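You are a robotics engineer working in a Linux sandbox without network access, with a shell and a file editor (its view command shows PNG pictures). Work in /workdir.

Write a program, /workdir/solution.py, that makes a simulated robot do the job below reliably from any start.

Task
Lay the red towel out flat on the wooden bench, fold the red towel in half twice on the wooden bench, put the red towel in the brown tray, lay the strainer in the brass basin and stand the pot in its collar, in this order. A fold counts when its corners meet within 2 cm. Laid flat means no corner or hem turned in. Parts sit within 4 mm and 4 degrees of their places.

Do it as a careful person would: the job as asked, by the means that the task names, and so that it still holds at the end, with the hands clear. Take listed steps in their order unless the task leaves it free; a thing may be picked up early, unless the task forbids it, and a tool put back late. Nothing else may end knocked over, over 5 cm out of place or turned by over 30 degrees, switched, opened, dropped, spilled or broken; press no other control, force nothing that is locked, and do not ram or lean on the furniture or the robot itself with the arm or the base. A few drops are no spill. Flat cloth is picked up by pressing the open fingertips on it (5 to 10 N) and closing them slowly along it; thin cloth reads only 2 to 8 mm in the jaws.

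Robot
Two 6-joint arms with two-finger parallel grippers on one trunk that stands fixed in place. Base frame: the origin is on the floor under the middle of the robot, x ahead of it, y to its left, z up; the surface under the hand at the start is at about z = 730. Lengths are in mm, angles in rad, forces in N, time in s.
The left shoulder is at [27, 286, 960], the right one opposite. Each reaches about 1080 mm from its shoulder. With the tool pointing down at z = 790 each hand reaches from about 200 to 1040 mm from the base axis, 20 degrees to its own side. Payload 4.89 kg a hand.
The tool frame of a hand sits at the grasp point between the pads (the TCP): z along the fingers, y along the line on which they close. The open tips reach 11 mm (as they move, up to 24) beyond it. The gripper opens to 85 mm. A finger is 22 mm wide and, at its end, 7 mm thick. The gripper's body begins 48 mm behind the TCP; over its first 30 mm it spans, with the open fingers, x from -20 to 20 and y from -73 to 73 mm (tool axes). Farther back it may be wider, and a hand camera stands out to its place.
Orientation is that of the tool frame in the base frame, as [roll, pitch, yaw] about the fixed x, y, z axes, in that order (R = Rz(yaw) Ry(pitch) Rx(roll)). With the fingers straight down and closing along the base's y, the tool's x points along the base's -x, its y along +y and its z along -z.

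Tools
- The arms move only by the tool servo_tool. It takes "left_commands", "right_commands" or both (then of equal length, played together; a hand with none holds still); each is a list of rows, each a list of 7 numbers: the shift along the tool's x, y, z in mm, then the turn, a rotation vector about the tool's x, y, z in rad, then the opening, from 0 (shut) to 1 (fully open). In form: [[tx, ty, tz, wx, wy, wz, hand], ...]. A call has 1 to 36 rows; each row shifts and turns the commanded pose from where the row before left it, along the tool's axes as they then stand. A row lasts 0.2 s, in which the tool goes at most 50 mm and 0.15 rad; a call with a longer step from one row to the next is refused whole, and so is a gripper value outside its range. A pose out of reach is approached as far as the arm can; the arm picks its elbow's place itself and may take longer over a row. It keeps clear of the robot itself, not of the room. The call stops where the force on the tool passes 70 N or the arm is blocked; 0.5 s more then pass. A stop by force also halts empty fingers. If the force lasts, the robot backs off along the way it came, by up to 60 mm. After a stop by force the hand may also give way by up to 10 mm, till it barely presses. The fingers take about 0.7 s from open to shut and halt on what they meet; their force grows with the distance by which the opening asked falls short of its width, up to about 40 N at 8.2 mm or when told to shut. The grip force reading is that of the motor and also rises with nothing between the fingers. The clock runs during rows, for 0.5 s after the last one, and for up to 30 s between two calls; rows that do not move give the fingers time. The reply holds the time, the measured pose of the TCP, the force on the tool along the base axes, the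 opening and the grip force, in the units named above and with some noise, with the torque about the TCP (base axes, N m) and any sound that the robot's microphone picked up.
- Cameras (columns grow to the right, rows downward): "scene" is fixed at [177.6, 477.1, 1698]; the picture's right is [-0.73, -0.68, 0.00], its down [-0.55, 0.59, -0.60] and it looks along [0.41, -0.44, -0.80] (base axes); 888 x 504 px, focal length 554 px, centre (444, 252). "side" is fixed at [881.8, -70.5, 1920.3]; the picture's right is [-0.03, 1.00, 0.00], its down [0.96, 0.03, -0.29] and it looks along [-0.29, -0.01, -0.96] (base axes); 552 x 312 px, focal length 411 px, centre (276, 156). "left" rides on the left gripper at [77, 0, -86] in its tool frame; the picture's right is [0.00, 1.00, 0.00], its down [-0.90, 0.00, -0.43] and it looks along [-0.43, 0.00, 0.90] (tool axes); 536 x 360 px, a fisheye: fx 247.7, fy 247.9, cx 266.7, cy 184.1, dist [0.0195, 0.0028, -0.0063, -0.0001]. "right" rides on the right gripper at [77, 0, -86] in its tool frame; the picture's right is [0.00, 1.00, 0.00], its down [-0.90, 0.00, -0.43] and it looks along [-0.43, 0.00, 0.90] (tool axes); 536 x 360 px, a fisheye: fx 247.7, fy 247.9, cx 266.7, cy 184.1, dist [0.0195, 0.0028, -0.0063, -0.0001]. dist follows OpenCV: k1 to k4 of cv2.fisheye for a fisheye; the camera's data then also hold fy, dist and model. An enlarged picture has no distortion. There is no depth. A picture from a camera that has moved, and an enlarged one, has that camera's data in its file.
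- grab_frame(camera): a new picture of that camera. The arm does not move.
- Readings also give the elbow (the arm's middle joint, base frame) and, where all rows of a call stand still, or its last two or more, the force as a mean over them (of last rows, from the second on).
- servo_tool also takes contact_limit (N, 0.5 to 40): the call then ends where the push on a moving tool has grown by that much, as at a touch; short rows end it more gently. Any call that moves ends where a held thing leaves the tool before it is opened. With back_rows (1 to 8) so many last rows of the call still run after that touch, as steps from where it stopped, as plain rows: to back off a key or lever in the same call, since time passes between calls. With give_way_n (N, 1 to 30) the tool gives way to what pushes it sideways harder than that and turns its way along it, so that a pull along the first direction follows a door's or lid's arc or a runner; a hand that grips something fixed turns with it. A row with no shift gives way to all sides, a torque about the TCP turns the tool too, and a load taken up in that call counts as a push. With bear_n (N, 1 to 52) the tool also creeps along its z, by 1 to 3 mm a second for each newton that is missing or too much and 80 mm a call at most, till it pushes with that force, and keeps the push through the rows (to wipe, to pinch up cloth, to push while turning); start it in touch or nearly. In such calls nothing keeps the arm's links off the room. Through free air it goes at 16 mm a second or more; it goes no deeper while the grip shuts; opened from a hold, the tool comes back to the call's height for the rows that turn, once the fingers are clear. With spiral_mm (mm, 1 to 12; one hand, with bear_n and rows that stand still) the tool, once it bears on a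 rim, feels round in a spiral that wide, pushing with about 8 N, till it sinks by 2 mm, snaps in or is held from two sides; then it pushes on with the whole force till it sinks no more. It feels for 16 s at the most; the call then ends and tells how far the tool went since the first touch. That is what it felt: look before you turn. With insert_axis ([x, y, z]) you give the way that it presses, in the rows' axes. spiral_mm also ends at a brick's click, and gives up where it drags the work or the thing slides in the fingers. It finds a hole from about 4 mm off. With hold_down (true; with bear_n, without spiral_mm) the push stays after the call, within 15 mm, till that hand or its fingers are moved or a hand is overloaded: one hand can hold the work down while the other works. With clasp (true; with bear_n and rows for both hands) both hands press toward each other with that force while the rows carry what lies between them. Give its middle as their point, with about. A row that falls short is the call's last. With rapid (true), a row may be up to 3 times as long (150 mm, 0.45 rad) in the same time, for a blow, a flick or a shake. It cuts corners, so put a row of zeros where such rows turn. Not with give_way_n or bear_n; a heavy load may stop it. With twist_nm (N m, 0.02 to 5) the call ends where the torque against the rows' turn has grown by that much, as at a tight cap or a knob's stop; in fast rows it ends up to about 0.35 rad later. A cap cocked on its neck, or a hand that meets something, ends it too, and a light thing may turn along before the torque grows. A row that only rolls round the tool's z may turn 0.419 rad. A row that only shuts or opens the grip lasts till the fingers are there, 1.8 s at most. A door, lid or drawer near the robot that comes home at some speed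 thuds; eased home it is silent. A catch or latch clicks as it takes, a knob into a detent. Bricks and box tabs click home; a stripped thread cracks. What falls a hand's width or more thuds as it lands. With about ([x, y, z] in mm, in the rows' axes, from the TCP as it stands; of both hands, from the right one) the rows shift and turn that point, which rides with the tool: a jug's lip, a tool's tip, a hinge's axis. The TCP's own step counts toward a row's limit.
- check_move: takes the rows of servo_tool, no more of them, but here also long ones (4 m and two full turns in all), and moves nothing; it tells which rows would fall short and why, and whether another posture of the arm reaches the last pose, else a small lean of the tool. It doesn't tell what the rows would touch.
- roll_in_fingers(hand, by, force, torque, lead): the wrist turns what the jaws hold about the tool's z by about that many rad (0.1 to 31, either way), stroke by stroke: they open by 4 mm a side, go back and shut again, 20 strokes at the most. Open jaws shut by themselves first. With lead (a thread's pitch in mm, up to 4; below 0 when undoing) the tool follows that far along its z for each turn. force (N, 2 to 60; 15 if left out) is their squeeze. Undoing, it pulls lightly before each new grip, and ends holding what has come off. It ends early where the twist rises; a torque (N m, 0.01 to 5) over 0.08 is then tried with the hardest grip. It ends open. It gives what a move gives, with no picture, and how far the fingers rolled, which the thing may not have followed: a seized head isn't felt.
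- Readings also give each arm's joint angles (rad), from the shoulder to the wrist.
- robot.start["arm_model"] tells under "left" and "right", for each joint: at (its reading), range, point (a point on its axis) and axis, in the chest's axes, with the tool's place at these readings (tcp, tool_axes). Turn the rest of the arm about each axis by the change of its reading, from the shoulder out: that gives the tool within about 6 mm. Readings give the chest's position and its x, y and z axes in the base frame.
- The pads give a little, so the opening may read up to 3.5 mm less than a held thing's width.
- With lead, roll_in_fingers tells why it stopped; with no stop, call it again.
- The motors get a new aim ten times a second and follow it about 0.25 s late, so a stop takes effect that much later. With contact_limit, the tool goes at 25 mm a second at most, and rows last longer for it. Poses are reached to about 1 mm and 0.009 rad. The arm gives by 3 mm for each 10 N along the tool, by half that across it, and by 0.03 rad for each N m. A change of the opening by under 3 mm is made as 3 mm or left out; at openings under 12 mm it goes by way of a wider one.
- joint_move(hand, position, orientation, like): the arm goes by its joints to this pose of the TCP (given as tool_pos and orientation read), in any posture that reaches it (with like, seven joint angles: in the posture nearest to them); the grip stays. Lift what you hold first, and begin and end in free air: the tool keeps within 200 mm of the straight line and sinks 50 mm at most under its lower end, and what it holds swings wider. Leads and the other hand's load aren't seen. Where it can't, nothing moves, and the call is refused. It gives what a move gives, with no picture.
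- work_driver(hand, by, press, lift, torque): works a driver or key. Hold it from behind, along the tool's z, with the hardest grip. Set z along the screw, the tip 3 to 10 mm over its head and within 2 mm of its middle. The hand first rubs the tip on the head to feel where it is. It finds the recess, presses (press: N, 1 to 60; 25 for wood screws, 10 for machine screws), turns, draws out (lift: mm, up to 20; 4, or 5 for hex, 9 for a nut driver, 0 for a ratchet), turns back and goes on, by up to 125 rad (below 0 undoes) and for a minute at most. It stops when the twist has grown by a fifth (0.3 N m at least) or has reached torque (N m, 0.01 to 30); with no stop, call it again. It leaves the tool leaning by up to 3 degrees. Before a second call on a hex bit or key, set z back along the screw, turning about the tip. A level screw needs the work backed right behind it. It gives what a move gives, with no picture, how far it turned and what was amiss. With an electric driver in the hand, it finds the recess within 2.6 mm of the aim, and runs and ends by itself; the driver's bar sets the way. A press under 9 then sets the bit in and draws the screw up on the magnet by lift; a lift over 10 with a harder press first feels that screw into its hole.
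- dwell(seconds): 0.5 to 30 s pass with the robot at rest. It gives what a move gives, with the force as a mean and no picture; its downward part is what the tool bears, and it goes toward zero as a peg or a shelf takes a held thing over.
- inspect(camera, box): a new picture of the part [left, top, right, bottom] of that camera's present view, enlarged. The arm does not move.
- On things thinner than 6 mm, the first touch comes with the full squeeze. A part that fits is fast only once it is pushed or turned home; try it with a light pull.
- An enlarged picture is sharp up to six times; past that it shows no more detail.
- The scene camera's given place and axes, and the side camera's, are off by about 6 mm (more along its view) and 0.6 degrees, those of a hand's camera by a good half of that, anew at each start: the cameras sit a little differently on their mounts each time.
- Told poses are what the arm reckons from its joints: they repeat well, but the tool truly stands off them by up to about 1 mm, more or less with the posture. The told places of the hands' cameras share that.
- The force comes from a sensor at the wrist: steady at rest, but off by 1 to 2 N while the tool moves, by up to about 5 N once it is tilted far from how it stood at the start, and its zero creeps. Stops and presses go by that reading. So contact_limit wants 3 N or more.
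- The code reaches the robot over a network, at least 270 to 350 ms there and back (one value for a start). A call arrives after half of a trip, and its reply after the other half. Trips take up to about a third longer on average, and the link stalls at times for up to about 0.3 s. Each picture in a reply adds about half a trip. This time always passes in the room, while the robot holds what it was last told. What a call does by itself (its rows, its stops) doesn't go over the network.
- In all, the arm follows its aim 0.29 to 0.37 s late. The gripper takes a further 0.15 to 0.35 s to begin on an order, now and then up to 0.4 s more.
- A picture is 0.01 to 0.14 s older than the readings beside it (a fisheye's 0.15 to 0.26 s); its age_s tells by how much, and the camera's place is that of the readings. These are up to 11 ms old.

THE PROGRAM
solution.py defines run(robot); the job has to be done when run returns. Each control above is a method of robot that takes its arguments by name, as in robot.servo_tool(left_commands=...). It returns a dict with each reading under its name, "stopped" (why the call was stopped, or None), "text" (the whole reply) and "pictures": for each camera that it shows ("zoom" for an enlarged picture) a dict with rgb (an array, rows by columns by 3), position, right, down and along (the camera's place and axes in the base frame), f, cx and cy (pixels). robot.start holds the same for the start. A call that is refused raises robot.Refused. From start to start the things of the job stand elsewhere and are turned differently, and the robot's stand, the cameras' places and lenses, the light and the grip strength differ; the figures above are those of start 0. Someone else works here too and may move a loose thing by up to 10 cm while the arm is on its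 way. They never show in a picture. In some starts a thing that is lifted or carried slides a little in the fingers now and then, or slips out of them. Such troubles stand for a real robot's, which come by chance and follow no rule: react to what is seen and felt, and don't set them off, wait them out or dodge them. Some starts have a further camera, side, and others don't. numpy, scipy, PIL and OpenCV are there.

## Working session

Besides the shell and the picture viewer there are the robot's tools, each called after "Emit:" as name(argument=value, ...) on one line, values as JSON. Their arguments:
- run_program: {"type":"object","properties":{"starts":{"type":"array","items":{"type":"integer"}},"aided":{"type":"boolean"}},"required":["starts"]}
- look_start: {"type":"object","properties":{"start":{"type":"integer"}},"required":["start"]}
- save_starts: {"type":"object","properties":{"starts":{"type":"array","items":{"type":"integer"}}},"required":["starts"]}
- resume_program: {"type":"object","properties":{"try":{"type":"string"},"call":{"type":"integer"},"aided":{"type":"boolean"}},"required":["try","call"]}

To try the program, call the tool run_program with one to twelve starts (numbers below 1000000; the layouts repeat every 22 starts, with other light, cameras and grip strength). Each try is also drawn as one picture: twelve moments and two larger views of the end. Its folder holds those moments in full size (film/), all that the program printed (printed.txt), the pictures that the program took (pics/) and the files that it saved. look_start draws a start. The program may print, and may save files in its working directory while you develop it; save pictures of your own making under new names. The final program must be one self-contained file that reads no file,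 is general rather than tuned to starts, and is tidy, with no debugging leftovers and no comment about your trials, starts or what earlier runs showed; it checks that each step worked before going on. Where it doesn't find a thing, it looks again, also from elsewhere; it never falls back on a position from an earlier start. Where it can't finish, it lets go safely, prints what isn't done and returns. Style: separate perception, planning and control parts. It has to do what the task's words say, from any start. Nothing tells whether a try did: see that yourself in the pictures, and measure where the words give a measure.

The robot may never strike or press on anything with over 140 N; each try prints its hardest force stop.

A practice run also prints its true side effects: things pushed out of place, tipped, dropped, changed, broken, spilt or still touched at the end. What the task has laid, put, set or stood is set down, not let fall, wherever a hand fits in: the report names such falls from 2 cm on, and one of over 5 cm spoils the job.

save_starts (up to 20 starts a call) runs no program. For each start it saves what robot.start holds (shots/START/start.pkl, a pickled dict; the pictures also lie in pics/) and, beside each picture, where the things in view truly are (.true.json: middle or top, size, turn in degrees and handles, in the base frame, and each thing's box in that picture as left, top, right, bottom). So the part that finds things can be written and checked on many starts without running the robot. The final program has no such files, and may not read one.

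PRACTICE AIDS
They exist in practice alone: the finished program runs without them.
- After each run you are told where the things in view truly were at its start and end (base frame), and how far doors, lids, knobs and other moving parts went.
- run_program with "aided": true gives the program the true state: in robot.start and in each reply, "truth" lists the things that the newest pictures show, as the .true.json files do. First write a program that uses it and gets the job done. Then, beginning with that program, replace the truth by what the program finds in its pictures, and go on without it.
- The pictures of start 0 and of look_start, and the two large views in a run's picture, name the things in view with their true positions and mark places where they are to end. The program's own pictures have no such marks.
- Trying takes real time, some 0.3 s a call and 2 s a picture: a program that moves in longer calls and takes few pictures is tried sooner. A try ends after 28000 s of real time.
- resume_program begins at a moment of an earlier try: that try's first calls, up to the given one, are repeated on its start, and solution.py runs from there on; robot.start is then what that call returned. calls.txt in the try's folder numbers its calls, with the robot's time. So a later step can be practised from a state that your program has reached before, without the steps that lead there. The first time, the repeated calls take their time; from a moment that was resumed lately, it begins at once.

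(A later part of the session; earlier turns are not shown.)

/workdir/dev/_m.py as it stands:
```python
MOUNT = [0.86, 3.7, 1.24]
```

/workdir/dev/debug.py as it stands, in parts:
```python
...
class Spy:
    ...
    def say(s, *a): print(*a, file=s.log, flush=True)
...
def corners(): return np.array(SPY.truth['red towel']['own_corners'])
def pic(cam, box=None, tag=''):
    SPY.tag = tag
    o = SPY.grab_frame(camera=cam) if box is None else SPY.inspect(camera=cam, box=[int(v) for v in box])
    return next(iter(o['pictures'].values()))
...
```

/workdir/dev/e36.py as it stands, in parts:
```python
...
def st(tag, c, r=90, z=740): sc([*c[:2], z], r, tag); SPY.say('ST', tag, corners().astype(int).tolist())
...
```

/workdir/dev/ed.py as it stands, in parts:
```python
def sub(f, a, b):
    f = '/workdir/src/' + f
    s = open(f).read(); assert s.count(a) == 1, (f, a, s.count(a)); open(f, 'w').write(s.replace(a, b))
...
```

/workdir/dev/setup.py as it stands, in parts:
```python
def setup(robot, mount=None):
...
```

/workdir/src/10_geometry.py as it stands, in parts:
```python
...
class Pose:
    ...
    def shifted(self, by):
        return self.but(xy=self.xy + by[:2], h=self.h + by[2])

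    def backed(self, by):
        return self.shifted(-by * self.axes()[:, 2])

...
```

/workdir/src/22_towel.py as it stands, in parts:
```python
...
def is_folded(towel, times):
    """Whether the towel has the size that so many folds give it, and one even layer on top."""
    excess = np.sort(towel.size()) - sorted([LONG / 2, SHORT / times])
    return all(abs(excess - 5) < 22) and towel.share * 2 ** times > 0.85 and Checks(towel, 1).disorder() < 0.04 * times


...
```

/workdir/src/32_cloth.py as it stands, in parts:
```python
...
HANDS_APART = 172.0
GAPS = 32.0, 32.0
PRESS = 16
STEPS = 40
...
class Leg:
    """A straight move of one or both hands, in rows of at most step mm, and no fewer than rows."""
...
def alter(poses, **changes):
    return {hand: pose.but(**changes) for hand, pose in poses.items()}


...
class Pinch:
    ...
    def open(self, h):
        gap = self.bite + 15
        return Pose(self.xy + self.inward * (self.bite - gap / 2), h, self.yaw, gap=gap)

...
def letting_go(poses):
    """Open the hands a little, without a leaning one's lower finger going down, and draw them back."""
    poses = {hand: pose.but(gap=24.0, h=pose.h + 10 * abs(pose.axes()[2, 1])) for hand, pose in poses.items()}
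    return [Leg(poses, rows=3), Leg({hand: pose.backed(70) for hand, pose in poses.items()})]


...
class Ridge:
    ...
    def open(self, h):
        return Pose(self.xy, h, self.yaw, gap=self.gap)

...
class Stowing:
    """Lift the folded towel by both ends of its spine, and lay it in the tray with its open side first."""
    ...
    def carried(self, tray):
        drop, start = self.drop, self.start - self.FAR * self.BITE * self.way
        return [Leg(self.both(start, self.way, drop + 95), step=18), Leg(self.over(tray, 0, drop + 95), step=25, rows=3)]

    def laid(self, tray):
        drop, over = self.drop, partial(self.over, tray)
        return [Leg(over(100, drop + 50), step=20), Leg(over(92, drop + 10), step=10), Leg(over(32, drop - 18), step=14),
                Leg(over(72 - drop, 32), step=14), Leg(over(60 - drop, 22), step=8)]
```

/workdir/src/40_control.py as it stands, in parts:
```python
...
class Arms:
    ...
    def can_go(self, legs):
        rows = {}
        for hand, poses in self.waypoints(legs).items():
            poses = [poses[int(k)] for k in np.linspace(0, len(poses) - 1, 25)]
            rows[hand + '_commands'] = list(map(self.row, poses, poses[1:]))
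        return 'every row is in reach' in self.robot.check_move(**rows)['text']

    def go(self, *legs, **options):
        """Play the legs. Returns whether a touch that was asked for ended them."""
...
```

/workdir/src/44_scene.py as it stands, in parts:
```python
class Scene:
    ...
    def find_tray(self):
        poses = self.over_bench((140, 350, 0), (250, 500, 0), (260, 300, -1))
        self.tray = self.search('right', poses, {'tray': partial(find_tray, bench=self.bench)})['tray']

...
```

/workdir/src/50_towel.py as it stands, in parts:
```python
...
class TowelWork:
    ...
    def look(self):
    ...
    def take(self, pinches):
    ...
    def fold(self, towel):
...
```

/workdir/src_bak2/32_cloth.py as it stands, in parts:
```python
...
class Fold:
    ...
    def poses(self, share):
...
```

```bash
cd /workdir && cat src/40_control* src/42_eyes* src/44_scene*
```

```text
# ---------------------------------------------------------------------------
# Control
# ---------------------------------------------------------------------------

def retry(times, step, recover):
    for remaining in reversed(range(times)):
        try:
            return step()
        except Trouble:
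            recover()
            if not remaining:
                raise


class Arms:
    def __init__(self, robot, bench=None):
        self.robot, self.bench = robot, bench
        self.reading = robot.start
        self.aim = {}
        for hand in HANDS:
            xy = np.array(self.reading[hand + '_tool_pos'][:2])
            self.aim[hand] = Pose(xy, 0.0, easy_yaw(hand, xy), gap=min(self.opening(hand), FULL_GAP))

    def opening(self, hand):
        return self.reading[hand + '_finger_gap']

    def holds(self, hand, width):
        self.reading = self.robot.dwell(seconds=1.0)
        return self.opening(hand) > width

    def force(self, hand):
        return np.array(self.reading[hand + '_wrist_force'])

    def pose(self, hand):
        axes = Rotation.from_euler('xyz', self.reading[hand + '_orientation']).as_matrix()
        tcp = np.array(self.reading[hand + '_tool_pos'])
        pose = self.aim[hand].but(yaw=easy_yaw(hand, tcp[:2])).with_axes(axes)
        return pose.shifted(tcp - pose.tcp())

    def poses(self, hands=HANDS):
        return {hand: self.pose(hand) for hand in hands}

    def waypoints(self, legs):
        way = {hand: [self.pose(hand)] for hand in HANDS if any(hand in leg.goals for leg in legs)}
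        for leg in legs:
            goals = {hand: within_reach(hand, goal, self.bench) for hand, goal in leg.goals.items()}
            ends = {hand: (poses[-1], goals.get(hand, poses[-1])) for hand, poses in way.items()}
            count = leg.rows
            for start, goal in ends.values():
                change = goal.vector() - start.vector()
                count = max(count, np.linalg.norm(change[:3]) / leg.step, dist(start.tcp(), goal.tcp()) / max(leg.step, 45),
                            (abs(change[3]) + np.hypot(*change[4:6])) / 0.14)
            count = int(np.ceil(count))
            for hand, (start, goal) in ends.items():
                way[hand] += [start.toward(goal, (k + 1) / count) for k in range(count)]
        return way

    @staticmethod
    def row(start, goal):
        back = start.axes().T
        turn = Rotation.from_matrix(back @ goal.axes()).as_rotvec()
        opening = 0.0 if goal.squeeze else np.clip(goal.gap / FULL_GAP, 0, 1)
        return [float(v) for v in (*back @ (goal.tcp() - start.tcp()), *turn, opening)]

    def can_go(self, legs):
        rows = {}
        for hand, poses in self.waypoints(legs).items():
            poses = [poses[int(k)] for k in np.linspace(0, len(poses) - 1, 25)]
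            rows[hand + '_commands'] = list(map(self.row, poses, poses[1:]))
        return 'every row is in reach' in self.robot.check_move(**rows)['text']

    def go(self, *legs, **options):
        """Play the legs. Returns whether a touch that was asked for ended them."""
        way = self.waypoints([leg if isinstance(leg, Leg) else Leg(leg) for leg in legs])
        for first in range(0, max(map(len, way.values())) - 1, 36):
            part = {hand: poses[first:first + 37] for hand, poses in way.items()}
            rows = {hand + '_commands': list(map(self.row, poses, poses[1:])) for hand, poses in part.items()}
            try:
                self.reading = self.robot.servo_tool(**rows, **options)
            except self.robot.Refused as refusal:
                raise Trouble(f'a move was refused: {refusal}') from refusal
            stopped = self.reading['stopped']
            short = 'out of reach' in self.reading['text']
            self.aim.update({hand: poses[0 if stopped or short else -1] for hand, poses in part.items()})
            if stopped and 'as much as was asked' in stopped:
                return True
            if short or stopped:
                raise Trouble(stopped or 'a pose was out of reach')
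        return False

    def press(self, poses, newtons):
        """Set the fingertips down on the bench; returns the poses that push with that force."""
        free = {hand: self.force(hand)[2] for hand in poses}
        self.go(Leg(alter(poses, h=12), step=30), Leg(alter(poses, h=0.5), step=6))
        return {hand: pose.but(h=self.pose(hand).h + 0.3 * (self.force(hand)[2] - free[hand] - newtons))
                for hand, pose in poses.items()}


class Eyes:
    """The hand cameras. mount holds how far each sits off its told place: a shift, then a turn."""

    def __init__(self, robot, arms):
        self.robot, self.arms = robot, arms
        self.mount = {hand: np.zeros(6) for hand in HANDS}
        self.first = {hand: (robot.start['pictures'][hand], arms.pose(hand)) for hand in HANDS}

    def finished(self, hand, picture):
        return dict(remounted(picture, self.mount[hand]), clear=clear_of_fingers(picture, self.arms.pose(hand)))

    def shift(self, hand, by):
        """Correct the camera's place by this much in the base frame, as the hand now stands."""
        picture, then = self.first[hand]
        axes = np.array([picture['right'], picture['down'], picture['along']])
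        self.mount[hand][:3] += axes @ then.axes() @ self.arms.pose(hand).axes().T @ by

    def frame(self, hand):
        return self.finished(hand, self.robot.grab_frame(camera=hand)['pictures'][hand])

    def close_up(self, hand, points):
        """An enlarged picture that takes in these points."""
        (picture, then), now = self.first[hand], self.arms.pose(hand)
        pixels = project(picture, then.tcp() + (points - now.tcp()) @ now.axes() @ then.axes().T)
        size = np.array(picture['rgb'].shape[1::-1])
        low = np.clip(pixels.min(0), [60, 0], size - [120, 60])
        high = np.clip(pixels.max(0), low + 60, size - [60, 0])
        reply = self.robot.inspect(camera=hand, box=[int(v) for v in (*low, *high)])
        return self.finished(hand, reply['pictures']['zoom'])


class Scene:
    """Where the bench, the tray and the brass parts were last seen."""

    def __init__(self, arms, eyes):
        self.arms, self.eyes = arms, eyes
        self.bench, self.tray, self.parts = None, None, {}

    def search(self, hand, poses, finders):
        """Look from one pose after another, till each of the finders has found its thing."""
        found = dict.fromkeys(finders)
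        for pose in poses:
            self.arms.go({hand: pose})
            picture = self.eyes.frame(hand)
            found = {name: found[name] or finder(picture) for name, finder in finders.items()}
            if all(found.values()):
                return found
        raise Trouble('not in sight: the ' + ', the '.join(name for name in found if not found[name]))

    def over_bench(self, *places):
        return [eye_pose(self.bench.low + place[:2], 400, place[2]) for place in places]

    def find_bench(self):
        poses = [eye_pose(np.array(xy), 480, lean=-0.3) for xy in ((430, 330), (380, 120), (520, 540))]
        self.bench = self.arms.bench = self.search('left', poses, {'bench': find_bench})['bench']

    def find_tray(self):
        poses = self.over_bench((140, 350, 0), (250, 500, 0), (260, 300, -1))
        self.tray = self.search('right', poses, {'tray': partial(find_tray, bench=self.bench)})['tray']

    def find_towel(self):
        poses = self.over_bench((300, 1020, 0), (300, 760, 0), (520, 950, 0))
        return self.search('left', poses, {'towel': partial(find_towel, bench=self.bench, tray=self.tray, res=2.0)})['towel']

    def find_parts(self, *parts):
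        poses = self.over_bench((380, 350, 0), (470, 330, -1.3), (300, 480, 0), (480, 560, -1.3))
        finders = {part.name: partial(spot_part, bench=self.bench, part=part) for part in parts}
        self.parts.update(self.search('right', poses, finders))

    def survey(self):
        self.find_bench()
        self.find_parts(BASIN, STRAINER, POT)
        self.find_tray()

    def clearance(self, xy):
        return np.min([thing.clearance(xy) for thing in (self.tray, *self.parts.values())], 0)
```

```bash
cd /workdir && cat src/50_towel* src/70_run*
```

```text
# ---------------------------------------------------------------------------
# The job: the towel
# ---------------------------------------------------------------------------

class TowelWork:
    """folds: how often the towel has been folded; turns: how often the open towel was laid down anew."""

    def __init__(self, arms, eyes, scene):
        self.arms, self.eyes, self.scene, self.bench = arms, eyes, scene, scene.bench
        self.spot = self.last_held = work_spot(scene.bench, scene.tray, scene.parts.values())
        self.parked = {hand: Pose(self.spot + [-60, SIDE[hand] * 470], 250) for hand in HANDS}
        self.folds, self.turns, self.at_tray = 0, 0, False

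    def hand_for(self, xy):
        return 'right' if stretch('left', Pose(xy, 0.0)) > 770 or xy[1] < self.spot[1] - 250 else 'left'

    def look_at(self, xy, yaw=0.0, aside=0.0):
        hand = 'left' if xy[1] > self.spot[1] - 250 else 'right'
        self.arms.go({**self.parked, hand: eye_pose(xy + [0, aside], 500 - abs(aside) / 3, yaw)})
        return find_towel(self.eyes.close_up(hand, circle(xy, 330)), self.bench, self.scene.tray)

    def look(self):
        towel = self.look_at(self.scene.tray.xy if self.at_tray else self.spot) or self.look_at(self.scene.find_towel().middle)
        for yaw in (0.0, np.pi / 2, -np.pi / 2):
            if towel and not towel.whole:
                towel = self.look_at((towel.outline.min(0) + towel.outline.max(0)) / 2, yaw)
        if not towel:
            raise Trouble('the towel is not in sight')
        return towel

    def calibrate(self, towel):
        """Seen from one place with the hand turned half round, the towel shifts by twice the camera's error."""
        first, second = (self.look_at(towel.middle, yaw) for yaw in (-np.pi / 2, np.pi / 2))
        if first and second and first.whole and second.whole and dist(first.middle, second.middle) < 36:
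            self.eyes.shift('left', np.r_[first.middle - second.middle, 0] / 2)

    def let_go(self, hands):
        self.arms.go(*letting_go(self.arms.poses(hands)))

    def recover(self):
        """Set down whatever is still held, and get the hands off the cloth."""
        arms = self.arms
        poses = {hand: pose for hand, pose in arms.poses().items() if arms.opening(hand) < 15 or pose.h < 40}
        if poses:
            shift = self.spot - np.mean([pose.xy for pose in poses.values()], 0)
            if any(pose.h > 40 for pose in poses.values()):
                over = {hand: pose.but(xy=pose.xy + shift, lean=(0, 0), gap=0.0) for hand, pose in poses.items()}
                arms.go(over, alter(over, h=35))
            self.let_go(poses)

    def take(self, pinches):
        arms = self.arms
        above = {hand: pinch.open(110) for hand, pinch in pinches.items()}
        arms.go({**self.parked, **above})
        down = arms.press(above, PRESS)
        arms.go(down, Leg({hand: pinch.shut(down[hand].h) for hand, pinch in pinches.items()}, rows=10),
                {hand: pinch.shut(down[hand].h + 9) for hand, pinch in pinches.items()})
        if any(arms.opening(hand) <= 1.0 for hand in pinches):
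            raise Trouble('the cloth was not caught')

    def trail(self, pinch, lift):
        hand = self.hand_for(pinch.xy)
        self.take({hand: pinch})
        self.arms.go({hand: pinch.shut(lift)}, *trail_path(hand, np.minimum(self.spot, self.bench.high - 310)))
        self.last_held, self.at_tray = self.arms.pose(hand).xy, False
        self.let_go([hand])

    def span(self):
        return dist(*(pose.xy for pose in self.arms.poses().values()))

    def spread(self, towel, pinches, slack):
        """Lay the towel down from these two pinches; with slack between them, draw it taut first."""
        arms, plan = self.arms, Spread(pinches, self.spot, towel.middle)
        self.take(plan.pinches)
        arms.go(alter(arms.poses(), h=90))
        if slack:
            arms.go(plan.raised())
            arms.go(plan.stretched(), contact_limit=4)
        ready, swing_out, land = plan.fling(self.span() - 15 * slack)
        arms.go(*ready)
        arms.go(*swing_out, rapid=True)
        arms.go(*land)
        self.let_go(HANDS)

    def unfold(self, towel):
        tips = [tip for tip in towel.tips if self.scene.clearance(tip.xy) > 45 and not too_far(self.hand_for(tip.xy), tip.xy)]
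        if len(tips) < 2:
            return self.trail(fetching(towel, self.scene), 430)
        hem, ends = best_hem(towel, tips), far_ends(tips)
        if hem or dist(ends[0].xy, ends[1].xy) > DIAGONAL:
            return self.spread(towel, [Pinch(tip.xy, tip.inward) for tip in hem or ends], slack=True)
        tip = max(tips, key=lambda tip: dist(tip.xy, self.last_held) + 150 * max(0, tip.cornerness - 0.15))
        return self.trail(Pinch(tip.xy, tip.inward).turned(0.0), 120)

    def stroke(self, strokes):
        """Make those of the strokes for which there is room."""
        strokes = [stroke for stroke in strokes if self.scene.clearance(stroke.ends()).min() > 35]
        for hand in HANDS:
            legs = [leg for stroke in strokes if self.hand_for(stroke.stand) == hand for leg in stroke.legs(hand)]
            if legs:
                self.arms.go({**self.parked, **alter(legs[0].goals, h=100)}, *legs)

    def smooth(self, strokes):
        self.stroke(strokes)
        sheet = read_sheet(self.look())
        if not sheet:
            raise Trouble('the towel lies open no more')
        return sheet

    def sweep(self, sheet):
        """Sweep out the flaps on top for as long as that helps."""
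        for margin in (18, 26, 18, 26):
            before, flaps = sheet, sorted(sheet.flaps_on_top()[:6], key=lambda flap: flap.xy[0])
            if flaps:
                sheet = self.smooth([sweeping(flap.xy - flap.outward * (max(flap.depth, 22) + margin), flap.outward)
                                     for flap in flaps])
            if before.missing - sheet.missing <= 0.3 * sum(flap.depth for flap in flaps):
                break
        return sheet

    def curls(self, towel, height):
        """A stroke for each corner that stands higher than this."""
        views = [self.look_at(towel.middle, aside=aside) for aside in (180, -180)]
        if not all(view and view.whole for view in views):
            raise Trouble('the towel is not where it was')
        standing = corner_heights(*views, parallax=360 / 440) > height
        return list(map(uncurling, towel.corners()[standing], towel.diagonals()[standing]))

    def flatten(self, sheet):
        """Smooth the open towel. Returns it as it then lies, and whether that is flat and in place for folding."""
        sheet, leeway = self.sweep(sheet), min(self.turns, 5)
        if sheet.worst > 24 or abs(sheet.axes[1][1]) < 0.95 or dist(sheet.towel.middle, self.spot) > 70:
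            return sheet, False
        curls = self.curls(sheet.towel, 11)
        for _ in range(2):
            if curls:
                sheet = self.smooth(curls)
                curls = self.curls(sheet.towel, 14 + leeway)
        return sheet, not curls and sheet.worst < 10 + leeway

    def fold(self, towel):
        arms = self.arms
        for plan in ways_to_fold(towel, self.folds + 1):
            legs = plan.legs()
            if arms.can_go([Leg(plan.both(0, 110)), Leg(plan.both(0, 0)), *legs, *letting_go(legs[-1].goals)]):
                self.take(plan.pinches)
                arms.go(*legs)
                self.folds += 1
                return self.let_go(HANDS)
        raise Trouble('the towel lies where it cannot be folded')

    def stow(self, packet):
        arms, scene, plan = self.arms, self.scene, Stowing(packet)
        scene.find_tray()
        self.take(plan.pinches)
        arms.go(*plan.carried(scene.tray))
        scene.tray, self.at_tray = find_tray(self.eyes.frame('right'), self.bench) or scene.tray, True
        arms.go(*plan.laid(scene.tray))
        self.let_go(HANDS)
        arms.go({'left': self.parked['left']})
        scene.find_tray()

    def step(self):
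        """Look at the towel and do the next thing that it needs. Returns whether it lies folded in the tray."""
        towel = self.look()
        if self.folds and not is_folded(towel, self.folds):
            self.folds = 0
        if self.folds == 2:
            if self.scene.tray.clearance(towel.outline).max() < -6:
                return True
            self.stow(towel)
        elif self.folds:
            self.fold(towel)
        elif sheet := read_sheet(towel):
            sheet, flat = self.flatten(sheet)
            if flat:
                self.fold(sheet.towel)
            else:
                self.turns += 1
                self.spread(sheet.towel, hem_to_turn(sheet), slack=False)
        else:
            self.unfold(towel)
        return False

    def do(self):
        self.calibrate(self.look())
        for _ in range(STEPS):
            try:
                if self.step():
                    return
            except Trouble:
                self.recover()
        raise Trouble('the towel would not go as it should')


def run(robot):
    arms = Arms(robot)
    eyes = Eyes(robot, arms)
    scene = Scene(arms, eyes)
    scene.survey()
    TowelWork(arms, eyes, scene).do()
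    brass = BrassWork(arms, eyes, scene)
    brass.stack(STRAINER)
    brass.stack(POT)
```

```bash
cd /workdir && cat src/24_brass* src/34_stack* src/60_brass*
```

```text
# ---------------------------------------------------------------------------
# Perception: the brass parts
# ---------------------------------------------------------------------------

@dataclass(frozen=True)
class Part:
    """A round part. profile: radius and height from the foot up; seat and grip: the heights at
    which it bears the next part and to which the fingertips go; upset: its tilt when it has fallen."""
    name: str
    profile: tuple
    seat: float = 0.0
    grip: float = 0.0
    upset: float = 0.0
    foot: tuple = (0.0, 0.0, 0.0)
    lean: tuple = (0.0, 0.0)

    @property
    def height(self):
        return self.profile[-1][1]

    @property
    def radius(self):
        return max(self.profile)[0]

    @property
    def middle(self):
        return self.on_axis(max(self.profile)[1])

    @property
    def xy(self):
        return self.middle[:2]

    def place(self, points):
        return self.foot + points @ swing(self.lean).T

    def on_axis(self, height):
        return self.place(np.array([0, 0, height]))

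    def clearance(self, xy):
        return np.linalg.norm(xy - self.xy, axis=-1) - self.radius

    def put(self, middle, lean):
        part = replace(self, lean=np.array(lean, float))
        return replace(part, foot=part.foot + (middle - part.middle))

    def seated_in(self, base):
        return replace(self, foot=base.on_axis(base.seat), lean=base.lean)

    def rings(self):
        profile = np.vstack([np.linspace(a, b, int(dist(a, b) / 4) + 1, endpoint=False)
                             for a, b in zip(self.profile, self.profile[1:])] + [self.profile[-1]])
        return np.array([circle(np.zeros(2), radius, height - BENCH_Z, 90) for radius, height in profile])

    def surface(self):
        return self.place(np.vstack(self.rings()))


BASIN = Part('basin', ((56.8, 0), (61.5, 6.9), (68.1, 27.3), (69.2, 40)), seat=32)
STRAINER = Part('strainer', ((64, 0), (65.2, 2.8), (28.6, 2.8), (28.6, 18)), seat=3, grip=5, upset=0.35)
POT = Part('pot', ((23.2, 0), (25.2, 16.3), (35.6, 30.3), (39.9, 44.2), (36.5, 58.9), (21, 73.8), (20.7, 88.6),
                   (26.9, 96)), grip=71, upset=1.5)


def spot_part(picture, bench, part):
    """The part roughly where a picture from above shows it, or None."""
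    h = max(part.profile)[1] + 4
    view = Map(picture, bench.low, bench.high, 2.0, h)
    brass = ndimage.binary_fill_holes((view.yellow > view.wood()[2] + 0.25) | (view.rgb[..., 1] > 228))
    score, xy = view.best_match(brass, part.put(np.zeros(3), (0, 0)).clearance)
    return part.put(at_height(xy, h), (0, 0)) if score > 0.55 else None


def upsets(part):
    """The ways in which a part that has fallen about there may lie."""
    h = 3 + part.radius * np.sin(part.upset)
    return [part.put(at_height(part.xy, h), part.upset * way) for way in direction(np.arange(0, 6.2, np.pi / 6))]


def silhouette(part, picture):
    """The part's points that make its outline in a picture: in its own frame, in pixels, and the way out there."""
    rings = part.rings()
    pixels = project(picture, part.place(rings))
    outward = unit(np.roll(pixels, 1, 1) - np.roll(pixels, -1, 1))[..., ::-1] * [1, -1]
    outward *= np.sign((outward * (pixels - pixels.mean(1, keepdims=True))).sum(-1, keepdims=True))
    fine = (pixels - pixels.min((0, 1))) * 980 / np.ptp(pixels, axis=(0, 1)).max() + 10.5
    body = np.zeros((1000, 1000), np.uint8)
    for band in zip(fine, fine[1:]):
        cv2.fillConvexPoly(body, cv2.convexHull(np.vstack(band).astype(np.int32)), 1)
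    column, row = np.moveaxis((fine + 2 * outward).astype(int), -1, 0)
    keep = (body[row, column] == 0) & sees(picture, pixels + 4 * outward) & sees(picture, pixels - 4 * outward)
    return rings[keep], pixels[keep], outward[keep]


def brass_edges(picture, pixels, outward, reach):
    """How far outward of these pixels, within reach, the brass ends, and whether it is seen to end at all."""
    yellow = colour_layers(picture['rgb'])[2]
    yellow = np.clip(yellow - np.percentile(yellow[picture['clear'] > 0], 40), 0.08, 0.45)
    steps = np.arange(-reach - 3, reach + 3.1, 0.5)
    line = (pixels[:, None] + steps[:, None] * outward[:, None]).astype(np.float32)

    def slope(layer, blur):
        return ndimage.gaussian_filter1d(cv2.remap(layer, line, None, cv2.INTER_LINEAR), blur, axis=1, order=1)

    fall = -slope(yellow, 3) * sees(picture, line + 3 * outward[:, None]) * (1 - 0.4 * abs(steps) / steps[-1])
    rough = steps[np.argmax(fall, 1)]
    change = (slope(picture['rgb'].astype(np.float32), 1.5) ** 2).sum(-1) * (abs(steps - rough[:, None]) < 3.1)
    return (change ** 2 @ steps) / ((change ** 2).sum(1) + 1e-9), fall.max(1) > 0.015


def match_outline(part, picture, reach):
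    """Points of the part's outline, the pixels where the brass ends near them, and the way out in mm a pixel."""
    size = dist(picture['position'], part.on_axis(part.height / 2)) / picture['f']
    points, pixels, outward = silhouette(part, picture)
    if len(points) < 20:
        raise Trouble(f'the {part.name} is out of view')
    offset, found = brass_edges(picture, pixels, outward, reach / size)
    return points, pixels + offset[:, None] * outward, size * outward * found[:, None]


@dataclass
class Fit:
    """share: how much of the part's outline the pictures bear out."""
    part: Part
    share: float
    mount: np.ndarray = None


def fit_part(part, pictures, with_mount=False):
    """Move the part till its outline lies on the brass in all pictures; with_mount, the camera on its hand too."""
    leeway = np.array([10, 10, 3, 0.1, 0.1] + with_mount * [3.5, 3.5, 3.5, 0.006, 0.006, 0.006])

    def state(change):
        views = [remounted(picture, change[5:]) for picture in pictures] if with_mount else pictures
        return part.put(part.middle + change[:3], part.lean + change[3:5]), views

    def misses(change):
        moved, views = state(change)
        return [((project(view, moved.place(points)) - edge) * outward).sum(1)
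                for view, (points, edge, outward) in zip(views, matches)]

    def cost(change, outlier):
        return np.r_[outlier * np.arctan(np.concatenate(misses(change)) / outlier), change / leeway]

    change = np.zeros(len(leeway))
    for reach in (14, 14, 7, 3, 2):
        moved, views = state(change)
        matches = [match_outline(moved, view, reach) for view in views]
        change = optimize.least_squares(cost, change, args=(reach / 3,), x_scale=leeway, max_nfev=15).x
    share = min(((abs(miss) < 1) & outward.any(1)).mean() for miss, (_, _, outward) in zip(misses(change), matches))
    return Fit(state(change)[0], share, change[5:])


def still_there(part, picture):
    return match_outline(part, picture, 5)[2].any(1).mean() > 0.4


def fit_collar(strainer, pictures):
    """The strainer shifted to where the bright rim of its collar is; in the basin it has no outline of its own."""
    shifts = np.stack(np.meshgrid(*[np.arange(-8, 8.1, 0.8)] * 3), -1).reshape(-1, 3)
    rings = np.array([circle(np.zeros(2), radius, strainer.height - BENCH_Z, 36) for radius in (24.9, 27.3, 29.7)])
    ridge = np.zeros(len(shifts))
    for picture in pictures:
        pixels = project(picture, strainer.place(rings)[:, None] + shifts[:, None])
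        inner, rim, outer = ndimage.map_coordinates(colour_layers(picture['rgb'])[0], pixels.T[::-1], order=1).T
        ridge += np.clip(rim - np.maximum(inner, outer), 0, 0.25).mean(1)
    return Fit(replace(strainer, foot=strainer.foot + shifts[np.argmax(ridge)]), 4 * ridge.max() / len(pictures))


# ---------------------------------------------------------------------------
# Planning: the brass parts
# ---------------------------------------------------------------------------

def place_of(part, basin):
    strainer = STRAINER.seated_in(basin)
    return strainer if part.name == strainer.name else part.seated_in(strainer)


def in_line(part, others, yaw):
    """By how many mm the other parts reach into a slanting view of this one."""
    line = part.xy + np.outer([-90, 90], direction(yaw))
    return sum(max(0, part.radius + 10 - other.clearance(line).min()) for other in others)


def side_views(part, others, bench):
    """Two poses of the right hand that see the part at a slant, clearly and about square to each other."""
    middle = part.on_axis(part.height / 2)
    slant = 0.75 + (middle[2] - BENCH_Z) / 350
    poses = [eye_pose(middle[:2], 290 * np.cos(slant), yaw, slant, slant - 0.45).shifted([0, 0, middle[2] - BENCH_Z])
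             for yaw in np.arange(-2.2, 0.9, 0.2)]

    def cost(pair):
        unfit = sum(abs(overreach('right', pose)) + (pose.yaw > 0.1 and pose.camera()[1] < bench.low[1] + 200)
                    for pose in pair)
        return 1000 * unfit + sum(in_line(part, others, pose.yaw) for pose in pair) + 60 * np.cos(pair[0].yaw - pair[1].yaw) ** 2

    return min(combinations(poses, 2), key=cost)


def grip_pose(part, others):
    """The open fingers round the part's top, along its axis."""
    yaw = min(np.arange(-1.8, 0.9, 0.2), key=lambda yaw: in_line(part, others, yaw) + 5 * abs(yaw + 0.4))
    x, y, z = part.on_axis(part.grip)
    return Pose(np.array([x, y]), z - BENCH_Z, yaw, part.lean, 80.0)


def carried(part, start, end):
    """Where a held part is once the hand has gone from start to end."""
    turn = end.axes() @ start.axes().T
    return replace(part, foot=end.tcp() + turn @ (part.foot - start.tcp()),
                   lean=start.with_axes(turn @ swing(part.lean) @ TOOL_DOWN).lean)


def pose_to_set(part, pose, goal):
    """The pose in which the hand that now holds the part would hold it like goal."""
    turned = pose.tipped(np.subtract(goal.lean, part.lean))
    return turned.shifted(goal.foot - carried(part, pose, turned).foot)


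def round_about(pose):
    """The pose, then those close round it, for a part that stops on the rim of its place."""
    ways = direction(np.pi / 3 * np.array([0, 3, 1, 4, 2, 5]))
    return [pose, *(pose.shifted(pose.axes()[:, :2] @ (3.5 * way)) for way in ways)]


def way_round(start, goal, radius, others):
    """Places by way of which a load of this radius passes the other parts."""
    line, places = np.linspace(start, goal, 30)[3:-3], []
    for other in others:
        nearest = line[np.argmin(other.clearance(line))]
        lacking = radius + 22 - other.clearance(nearest)
        if lacking > 0:
            places.append(nearest + lacking * unit(nearest - other.xy))
    return places


def righting(pot):
    """The grip across the lip of a pot that lies on its side, then the poses that turn it upright in the air."""
    x, y, z = pot.on_axis(pot.height)
    footward, tilt = unit(pot.lean), np.hypot(*pot.lean)
    plans = []
    for angle, flip, turn in product((0.9, 1.15), (-np.pi, 0, np.pi), np.arange(-3, 3.1, 0.5)):
        grip = Pose(np.array([x, y]), z - BENCH_Z, heading(footward) + flip, (tilt - angle) * footward, 80.0).backed(-17)
        poses = [pose_to_set(pot, grip, pot.put(at_height(pot.xy, 66), share * pot.lean)) for share in (1, 0.7, 0.35, 0)]
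        last, spin = poses[-1], Rotation.from_euler('z', turn).as_matrix()
        plans.append([grip, *poses, last.but(yaw=last.yaw + turn, lean=spin[:2, :2] @ last.lean)])

    def cost(poses):
        unfit = sum(abs(overreach('right', pose)) + (abs(wrist_roll('right', pose)) > 2.85) for pose in poses)
        return 10 * unfit + 0.2 * abs(poses[-1].yaw - poses[-2].yaw) + np.hypot(*poses[-1].lean)

    return min(plans, key=cost)


# ---------------------------------------------------------------------------
# The job: the brass parts
# ---------------------------------------------------------------------------

class BrassWork:
    """The right hand does all of this."""

    def __init__(self, arms, eyes, scene):
        self.arms, self.eyes, self.scene, self.parts = arms, eyes, scene, scene.parts

    def pose(self):
        return self.arms.pose('right')

    def go(self, *poses, step=44.0, rows=1, **options):
        return self.arms.go(*(Leg({'right': pose}, step, rows) for pose in poses), **options)

    def others(self, *parts):
        return [other for other in self.parts.values() if all(other.clearance(part.xy) > 0 for part in parts)]

    def pictures_of(self, part):
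        pictures, middle = [], part.on_axis(part.height / 2)
        for pose in side_views(part, self.others(part), self.scene.bench):
            self.go(pose)
            pictures.append(self.eyes.close_up('right', middle + 1.5 * (part.surface() - middle)))
        return pictures

    def measured(self, part, pictures, least=0.4, may_be_upset=False):
        best = fit_part(part, pictures)
        if best.share < least and may_be_upset:
            best = max((fit_part(guess, pictures) for guess in upsets(part)), key=lambda fit: fit.share)
        if best.share < least:
            raise Trouble(f'the {part.name} is not where it was')
        return best.part

    def hover(self, grip):
        """Bring the open hand near this grip and take a picture from there."""
        over = grip.backed(55)
        self.go(over.but(h=max(over.h, 145)), over)
        return self.eyes.frame('right')

    def calibrate(self):
        strainer = self.parts['strainer']
        pictures = [*self.pictures_of(strainer), self.hover(grip_pose(strainer, self.others(strainer)))]
        self.go(self.pose().but(h=145))
        fit = fit_part(strainer, pictures, with_mount=True)
        if fit.share < 0.5 or np.linalg.norm(fit.mount[:3]) > 20:
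            raise Trouble('the strainer is not where it was')
        self.parts['strainer'], self.eyes.mount['right'] = fit.part, fit.mount

    def grip(self, part, pose):
        width = 2 * part.profile[-1][0]
        if self.go(pose, step=5, contact_limit=6):
            raise Trouble(f'the fingers met the {part.name} from above')
        self.go(pose.but(gap=width), pose.but(gap=width, squeeze=True), rows=3)
        if abs(self.arms.opening('right') - width) > 5:
            raise Trouble(f'the {part.name} was not caught')

    def lift(self, part, z):
        """Raise the held part till its foot is at z, and level it. Returns where it then is."""
        start = self.pose()
        goal = replace(part, foot=np.array([*part.foot[:2], z]), lean=np.zeros(2))
        self.go(start.shifted([0, 0, (z - part.foot[2]) / 2]), pose_to_set(part, start, goal), step=20)
        return carried(part, start, self.pose())

    def carry(self, part, pose, others):
        start = self.pose()
        places = [*way_round(start.xy, pose.xy, part.radius, others), pose.xy]
        self.go(*(start.but(xy=xy) for xy in places), pose, step=25)

    def lower(self, pose):
        if not self.go(pose, step=3, contact_limit=5):
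            raise Trouble('there is nothing to set the part on')

    def let_go(self):
        pose = self.pose().but(gap=80.0, squeeze=False)
        self.go(pose.backed(5), rows=4)
        self.go(pose.backed(50), pose.backed(50).but(h=max(pose.h + 50, 145)))

    def stand_up(self, pot):
        grip, *turning = righting(pot)
        self.measured(pot, [self.hover(grip)])
        self.grip(pot, grip)
        self.go(*(pose.but(gap=self.pose().gap, squeeze=True) for pose in turning), step=20)
        self.lower(self.pose().shifted([0, 0, -35]))
        self.let_go()

    def held_above(self, part, z):
        """Lift the part and see how it sits in the fingers. One picture cannot tell a slight lean."""
        seen = self.measured(self.lift(part, z), [self.eyes.frame('right')])
        if np.hypot(*seen.lean) < 0.07:
            seen = seen.put(seen.middle, (0, 0))
        return self.lift(seen, z) if seen.foot[2] < z - 5 else seen

    def set_into(self, part, base, others):
        depth = base.height - base.seat
        held = self.held_above(part, base.surface()[:, 2].max() + 4 + part.height - part.grip)
        seated = pose_to_set(held, self.pose(), part.seated_in(base))
        self.carry(part, seated.backed(depth + 6), others)
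        if not still_there(self.parts['basin'], self.eyes.frame('right')):
            raise Trouble('the basin is not where it was')
        for pose in round_about(seated):
            self.go(pose.backed(depth + 6), step=5)
            self.lower(pose.backed(-7))
            if self.pose().h < seated.h + depth / 2:
                return self.let_go()
            self.go(self.pose().backed(6), step=5)
        raise Trouble(f'the {part.name} would not go into the {base.name}')

    def check_seat(self, part):
        """Look at the part in its place. If it sits askew, grip it again."""
        basin = self.parts['basin']
        pictures = self.pictures_of(basin if part is STRAINER else place_of(part, basin))
        goal = place_of(part, self.measured(basin, pictures, 0.2))
        fit = (fit_collar if part is STRAINER else fit_part)(goal, pictures)
        if fit.share < 0.2:
            raise Trouble(f'the {part.name} is not seen in its place')
        self.parts[part.name] = fit.part
        if dist(fit.part.foot, goal.foot) > 3.2 or dist(fit.part.lean, goal.lean) > 0.06:
            grip = grip_pose(fit.part, [])
            self.hover(grip)
            self.grip(part, grip)
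            raise Trouble(f'the {part.name} sits askew')

    def try_to_stack(self, part):
        self.scene.find_parts(*{BASIN, part, POT})
        if not self.eyes.mount['right'].any():
            self.calibrate()
        pictures = self.pictures_of(self.parts['basin'])
        basin = self.parts['basin'] = self.measured(self.parts['basin'], pictures)
        base = basin if part is STRAINER else fit_collar(place_of(STRAINER, basin), pictures).part
        pictures = self.pictures_of(self.parts[part.name])
        loose = self.measured(self.parts[part.name], pictures, may_be_upset=True)
        if np.hypot(*loose.lean) > 0.8:
            self.stand_up(loose)
            raise Trouble(f'the {part.name} had fallen over')
        grip, others = grip_pose(loose, self.others(loose)), self.others(loose, base)
        loose = self.measured(loose, [*pictures, self.hover(grip)])
        self.grip(loose, grip)
        taken = self.pose()
        try:
            self.set_into(loose, base, others)
            self.check_seat(part)
        except Trouble:
            if self.pose().squeeze and self.arms.holds('right', 20):
                self.go(self.pose().backed(25), step=10)
                self.carry(part, taken.backed(35), others)
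                self.lower(taken.backed(-15))
            raise

    def stack(self, part):
        retry(7, partial(self.try_to_stack, part), self.let_go)
```

```bash
cd /workdir && cat dev/mk.sh dev/rs.sh dev/x.sh dev/debug.py dev/e36.py dev/e37.py dev/e38.py dev/st.py dev/ed.py; ls dev
```

```text
#!/bin/bash
cd /workdir; cat src/*.py "$@" dev/debug.py > solution.py; python3 -m py_compile solution.py
#!/bin/bash
# rs.sh RUN exp.py : build with that run's left mount
cd /workdir
python3 - "$1" > dev/_m.py <<'PY'
import sys,glob,pickle
print('MOUNT =', pickle.load(open(sorted(glob.glob(f'/workdir/runs/{sys.argv[1]}/p*.pkl'))[-1],'rb'))['truth']['mount']['left'][:3].round(2).tolist())
PY
shift; dev/mk.sh dev/_m.py dev/setup.py "$@"
#!/bin/bash
cd /workdir; echo "$3" > dev/_o.py; dev/rs.sh $1 dev/_o.py dev/$2.py; date +%T

# ---- development hooks ----
import pickle, time
class Spy:
    def __init__(s, robot):
        s.r = robot; s.start = robot.start; s.Refused = robot.Refused; s.n = 0; s.truth = {}; s.state = robot.start; s.tag = ''; s.log = open('log.txt', 'w'); s.t0 = time.time(); s.note(robot.start)
        for cam in ('left', 'right', 'scene'):
            if cam not in s.start.setdefault('pictures', {}):
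                o = robot.grab_frame(camera=cam); s.start['pictures'].update(o['pictures'])
                for t in o.get('truth') or []: s.truth[t['name']] = t
        if 'left_tool_pos' not in s.start:
            o = robot.dwell(seconds=.5); s.start.update({k: v for k, v in o.items() if k != 'pictures'})
    def note(s, o):
        for t in o.get('truth') or []: s.truth[t['name']] = t
        if 'left_tool_pos' in o: s.state = o
        for k, p in (o.get('pictures') or {}).items():
            if o is s.start: break
            s.n += 1
            pickle.dump(dict(p, truth=dict(s.truth), state={k: v for k, v in s.state.items() if k not in ('pictures', 'truth')}), open(f'p{s.n:03d}_{s.tag}.pkl', 'wb'))
            t = s.truth.get('red towel', {})
            s.say(f'pic {s.n} {s.tag}', np.array(t.get('own_corners', []), int).tolist(), t.get('lies_open'), t.get('top_z'))
        return o
    def say(s, *a): print(*a, file=s.log, flush=True)
    def __getattr__(s, name):
        def call(**k):
            o = s.note(getattr(s.r, name)(**k))
            if name == 'servo_tool':
                ex = ' | '.join(l[:260] for l in o['text'].split('\n') if not l.startswith(('left_', 'right_', 'time', 'chest', 'left joints', 'right joints', 'truth')))
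                s.say(f"  [{time.time()-s.t0:.0f}] t={o['time']}", *[f"{h[0]} {np.round(np.array(o[h+'_tool_pos'])-[0,0,730],1).tolist()} F{o[h+'_wrist_force']} g{o[h+'_finger_gap']}" for h in HANDS if h+'_commands' in k], ex)
            if name == 'servo_tool' and 'reach' in o['text']: s.say('   joints', o['left_joint angles'], o['right_joint angles'])
            if name == 'check_move': s.say('check', o['text'][:400].replace('\n', ' | '))
            return o
        return call
_run = run
def run(robot):
    global SPY
    SPY = Spy(robot)
    try: _run(SPY)
    except Exception as e:
        import traceback; SPY.say(traceback.format_exc()); print('EXC', repr(e)[:150])
def corners(): return np.array(SPY.truth['red towel']['own_corners'])
def pic(cam, box=None, tag=''):
    SPY.tag = tag
    o = SPY.grab_frame(camera=cam) if box is None else SPY.inspect(camera=cam, box=[int(v) for v in box])
    return next(iter(o['pictures'].values()))
def _tagged(cls, names):
    for n in names:
        def mk(f, n):
            def g(self, *a, **k):
                SPY.tag = n; SPY.say('==', n)
                try: return f(self, *a, **k)
                except Trouble as e: SPY.tag = n+'X'; SPY.say('!!', n, e); raise
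            return g
        if hasattr(cls, n): setattr(cls, n, mk(getattr(cls, n), n))
_tagged(TowelWork, ['trail', 'spread', 'stroke', 'curls', 'fold', 'stow'])

_tagged(BrassWork, ['try_to_stack', 'calibrate', 'grip', 'set_into', 'check_seat', 'stand_up'])
_tagged(Scene, ['find_bench', 'find_tray', 'find_parts'])
_NAMES = {'basin': 'brass basin', 'strainer': 'brass strainer', 'pot': 'brass water pot'}
def _fit(f):
    def g(part, pictures, **k):
        r = f(part, pictures, **k); q = r.part; t = SPY.truth.get(_NAMES[q.name]); c = q.on_axis(q.height/2)
        SPY.say('fit', q.name, len(pictures), c.round(1), 'lean', np.degrees(q.lean).round(1), 'dfoot', (q.foot-part.foot).round(1), 'share %.2f' % r.share, t and ((c-t['centre']).round(1).tolist(), t['tilt']))
        return r
    return g
fit_part, fit_collar = _fit(fit_part), _fit(fit_collar)

_ei = Eyes.__init__
def _eyes_init(self, *a): _ei(self, *a); SPY.truth['mount'] = self.mount
Eyes.__init__ = _eyes_init
_tagged(TowelWork, ['calibrate', 'recover'])
def _bench(f):
    def g(self):
        f(self); b = self.bench
        SPY.truth.setdefault('wooden bench', {'top': [*(b.low + b.high) / 2, 730]})
    return g
Scene.find_bench = _bench(Scene.find_bench)

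def _logged(name, show):
    f = globals()[name]
    def g(*a, **k):
        r = f(*a, **k); SPY.say('--', name, show(r, *a)); return r
    globals()[name] = g
_logged('corner_heights', lambda r, *a: r.round().ravel())
_logged('is_folded', lambda r, t, n: (n, r, t.size().round(), round(t.share, 3), round(Checks(t, 1).disorder(), 3)))
_logged('read_sheet', lambda r, t: (round(t.share, 2), r and [(int(f.depth), int(np.degrees(heading(f.outward))), 'T' * any(f is g for g in r.flaps_on_top())) for f in r.flaps]))
STEPS = 13
def st(tag, c, r=90, z=740): sc([*c[:2], z], r, tag); SPY.say('ST', tag, corners().astype(int).tolist())
def _fold(self, towel):
    arms = self.arms; n = str(self.folds + 1)
    for plan in ways_to_fold(towel, self.folds + 1):
        if self.folds and Stowing.FAR < 0: plan.way = -plan.way
        legs = plan.legs()
        if arms.can_go([Leg(plan.both(0, 110)), Leg(plan.both(0, 0)), *legs, *letting_go(legs[-1].goals)]):
            SPY.say('ST', 'pre' + n, corners().astype(int).tolist()); self.take(plan.pinches)
            SPY.say('GAP', [(h[0], arms.opening(h), p.xy.round().tolist()) for h, p in plan.pinches.items()])
            pic('right', None, 'took' + n); SPY.say('ST', 'took' + n, corners().astype(int).tolist()); arms.go(legs[0]); st('hang' + n, towel.middle, 200, 820); arms.go(*legs[1:]); self.folds += 1
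            self.let_go(HANDS); return
    raise Trouble('the towel lies where it cannot be folded')
TowelWork.fold = _fold
class Done(Exception): pass
_stow = TowelWork.stow
def _stow2(self, t):
    st('pre3', t.middle, 150); _stow(self, t); t = self.look(); is_folded(t, 2); st('end', t.middle, 150); raise Done
TowelWork.stow = _stow2
def run(robot):
    Stowing.FAR = 1 - 2 * (int(robot.start['pictures']['scene']['position'][0] * 10) % 2); SPY.say('FAR', Stowing.FAR)
    arms = Arms(robot); eyes = Eyes(robot, arms); scene = Scene(arms, eyes); scene.survey()
    TowelWork(arms, eyes, scene).do()
def run(robot):
    w = setup(robot, MOUNT); t = w.look(); w.fold(t); w.fold(w.look()); t = w.look(); st('pre3', t.middle, 150); a = w.arms
    plan = Stowing(t); w.take(plan.pinches); pic('right', None, 'took3'); SPY.say('ST took3', corners().astype(int).tolist()); a.go(plan.carried(w.scene.tray)[0]); st('hang3', t.middle, 200, 820)
def zoom(tag): pic('right', [207, 150, 327, 240], tag)
def run(robot):
    w = setup(robot, MOUNT); a = w.arms; t = w.look(); K0 = corners(); plan = ways_to_fold(t, 2)[0]
    along = unit(plan.pinches['left'].xy - plan.pinches['right'].xy)
    P = {h: Pose(p.xy + along * DY, 110, p.yaw, gap=G) for h, p in plan.pinches.items()}
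    a.go(P); down = a.press(P, PR); shut = alter(down, gap=SHUT)
    a.go(Leg(down, rows=2), Leg(shut, rows=ROWS), Leg(shut, rows=2)); zoom('shut'); out = [[a.opening(h) for h in HANDS], [round(a.force(h)[2]) for h in HANDS], (corners() - K0)[:, 0].astype(int).tolist()]
    a.go(Leg(alter(shut, h=50), step=10)); zoom('up'); out.append((corners() - K0)[:, 0].astype(int).tolist())
    a.go(Leg(alter(shut, h=170), step=20)); zoom('hang'); print(G, SHUT, PR, DY, *out, 'hang', (900 - corners()[:, 2]).astype(int).tolist(), a.opening('right'))
import sys,re,numpy as np
from itertools import combinations
for d in sys.argv[1:]:
    print(d[5:],end=' ')
    for l in open(d+'/log.txt'):
        if l.startswith('FAR'): print(l.strip(),end='')
        if l.startswith('GAP'): print('  gaps',[g[1] for g in eval(l[4:])],end='')
        if l.startswith('-- is_folded'): print('  ',re.sub(r'np\.\w+\(|array\(|[()]|np\.| |_','',l[13:].strip()),end='')
        if not l.startswith('ST '): continue
        tag=l.split()[1]; K=np.array(eval(l[l.index('[['):]))-[0,0,730]
        if tag=='pre1':
            c=K[:,:2]-K[:,:2].mean(0); idx=[np.argmax(c@s) for s in ([-1,-1],[-1,1],[1,1],[1,-1])]; print('\n flat z',K[idx,2].tolist(),end='')
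        K=K[idx]
        if tag.startswith('pre'): P=K
        if tag=='pre2': print('\n f1 near',(K[0]-K[1]).tolist(),'far',(K[3]-K[2]).tolist(),end='')
        if tag in('pre3','end'): print('\n',{'pre3':'f2'}.get(tag,tag),*[k+str((K[:,i]-(K[2,i] if i<2 else 0)).tolist()) for i,k in enumerate('xyz')],'planar %.0f 3d %.0f'%tuple(max(np.linalg.norm((a-b)[:n]) for a,b in combinations(K,2)) for n in (2,3)),end='')
        if tag in('took2','took3'): print('  took',(K-P)[:,0].tolist(),end='')
        if tag.startswith('hang'): print('  hang',K[:,2].tolist(),end='')
    print()
def sub(f, a, b):
    f = '/workdir/src/' + f
    s = open(f).read(); assert s.count(a) == 1, (f, a, s.count(a)); open(f, 'w').write(s.replace(a, b))
def between(f, a, b, new):
    f = '/workdir/src/' + f
    s = open(f).read(); assert s.count(a) == 1, (f, a, s.count(a)); i = s.index(a); j = s.index(b, i + 1) if b else len(s); open(f, 'w').write(s[:i] + new + s[j:])
_m.py
_o.py
base.py
bl.sh
calls.sh
debug.py
e1.py
e10.py
e11.py
e12.py
e13.py
e14.py
e15.py
e16.py
e17.py
e18.py
e19.py
e2.py
e20.py
e21.py
e22.py
e23.py
e24.py
e25.py
e26.py
e27.py
e28.py
e29.py
e3.py
e30.py
e31.py
e32.py
e33.py
e34.py
e35.py
e36.py
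e37.py
e38.py
e4.py
e5.py
e6.py
e7.py
e8.py
e9.py
ed.py
fl.py
last.sh
lib.py
lib2.py
m.png
m1.png
m2.png
mk.sh
mont.py
prof.py
raw.py
rs.sh
seg0.py
setup.py
show.py
st.py
summ.py
summ2.py
t_br0.py
t_br1.py
t_br2.py
t_br3.py
t_br4.py
t_br5.py
t_c1.py
t_c2.py
t_c3.py
t_col.py
t_corn.py
t_lat.py
t_mask.py
t_mesh.py
t_scene.py
t_sheet.py
tl.py
vis.py
x.sh
```

```bash
cd /workdir && cat dev/setup.py && python3 - <<'E'
exec(open('dev/ed.py').read())
sub('32_cloth.py','GAPS = 32.0, 32.0\nPRESS = 16','GAPS = 36.0, 62.0\nPRESS = 18')
E
cat > dev/e39.py <<'E'
def run(robot):
    w = setup(robot, MOUNT); a = w.arms; t = w.look(); SPY.say('ST pre1', [[0,0,0],[0,1,0],[1,1,0],[1,0,0]]); w.folds = 1; w.fold(t); t = w.look(); is_folded(t, 2); st('pre3', t.middle, 150)
    scene = w.scene; plan = Stowing(t); scene.find_tray()
    w.take(plan.pinches); pic('right', None, 'took3'); SPY.say('ST took3', corners().astype(int).tolist()); L = plan.carried(scene.tray); a.go(L[0]); st('hang3', t.middle, 200, 820); a.go(L[1])
    a.go(*plan.laid(scene.tray)); st('laid', scene.tray.xy, 200)
    L = letting_go(a.poses()); a.go(L[0]); P = a.poses()
    for name, legs in dict(both=[L[1]], left=[Leg({'left': P['left'].backed(70)})], right=[Leg({'right': P['right'].backed(70)})],
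        up=[Leg(alter(P, h=90))], rthenl=[Leg({'right': P['right'].backed(70)}), Leg({'left': P['left'].backed(70)})],
        ahead=[Leg({h: p.backed(70).shifted(np.array([50, 0, 0])) for h, p in P.items()})]).items():
        SPY.say('TRY', name); print(name, a.can_go(legs))
    a.go({h: p.backed(70).shifted(np.array([50, 0, 0])) for h, p in P.items()})
    a.go({'left': w.parked['left']}); w.at_tray = True; t = w.look(); is_folded(t, 2); st('end', t.middle, 150)
E
dev/rs.sh 037_start129 dev/e36.py dev/e39.py
```

```text
def setup(robot, mount=None):
    T = SPY.truth
    if 'wooden bench' not in T: pic('left', None, 'cal')
    bx, by, _ = T['wooden bench']['top']; bench = Bench([bx, by]-BENCH_SIZE/2, [bx, by]+BENCH_SIZE/2)
    a = Arms(robot, bench); eyes = Eyes(robot, a); scene = Scene(a, eyes); scene.bench = bench
    t = T.get('brown tray', {'centre': [bx-270, by-250], 'yaw': -90}); scene.tray = Tray(np.array(t['centre'][:2]), np.radians(t['yaw']+90))
    scene.parts['basin'] = BASIN.put(np.array(T.get('brass basin', {'centre': [bx-40, by-180, 755]})['centre']), (0, 0))
    if mount is not None: eyes.mount['left'][:3] = mount
    SPY.tag = 'look'
    return TowelWork(a, eyes, scene)
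def sc(p, r=170, tag='sc'):
    P = SPY.start['pictures']['scene']; px = project(P, np.array(p, float)); k = r * P['f'] / dist(p, P['position'])
    pic('scene', [max(0, px[0]-k), max(0, px[1]-k), min(887, px[0]+k), min(503, px[1]+k)], tag)
def near(w, xy, yaw, hand='left', d=130, lean=.55):
    a = w.arms; P = Pose(np.zeros(2), 0, yaw, lean*direction(yaw))
    ray = P.axes() @ unit([-.12, 0, 1]); P = P.shifted(np.array([*xy, 735]) - (d+75)*ray - P.camera())
    a.go({hand: P.but(h=P.h+60)}, {hand: P}); SPY.tag = 'z'; return w.eyes.close_up(hand, circle(xy, 45, 5))
```

Emit:
resume_program(try="055_start129", call=130, aided=true)

```text
start 129: the program ran to its end; ended at 543 s after 27 calls; force stops 0; side effects: gamchha is still touched; picture: runs/061_start129/film.png
truly, at the start (base frame, mm): red towel middle [622.0, 61.0, 751.0], its own corners [[717.0, 0.0, 731.0], [591.0, 72.0, 732.0], [570.0, -6.0, 731.0], [693.0, 124.0, 731.0]], 21% lying open; wooden bench top [678.0, -370.0, 730.0], turned 90.0 degrees; towel tray top [391.0, -663.0, 735.0], turned -91.0 degrees; brass basin middle [657.0, -512.0, 755.0], turned 160.0 degrees; brass strainer middle [628.0, -723.0, 744.0], turned -90.0 degrees; brass water pot middle [787.0, -681.0, 783.0], turned 135.0 degrees; brown tray middle [391.0, -663.0, 741.0], turned -91.0 degrees; reed mat middle [678.0, -635.0, 732.0], turned -90.0 degrees
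truly, at the end (base frame, mm): red towel middle [384.0, -656.0, 752.0], its own corners [[390.0, -762.0, 737.0], [411.0, -725.0, 750.0], [464.0, -698.0, 738.0], [470.0, -715.0, 736.0]], 20% lying open; wooden bench top [678.0, -370.0, 730.0], turned 90.0 degrees; towel tray top [391.0, -663.0, 735.0], turned -91.0 degrees; brass basin middle [657.0, -512.0, 755.0], turned 160.0 degrees; brass strainer middle [628.0, -723.0, 744.0], turned -90.0 degrees; brass water pot middle [787.0, -681.0, 783.0], turned 135.0 degrees; brown tray middle [391.0, -663.0, 741.0], turned -91.0 degrees; reed mat middle [678.0, -635.0, 732.0], turned -90.0 degrees
EXC Trouble('a pose was out of reach')
```

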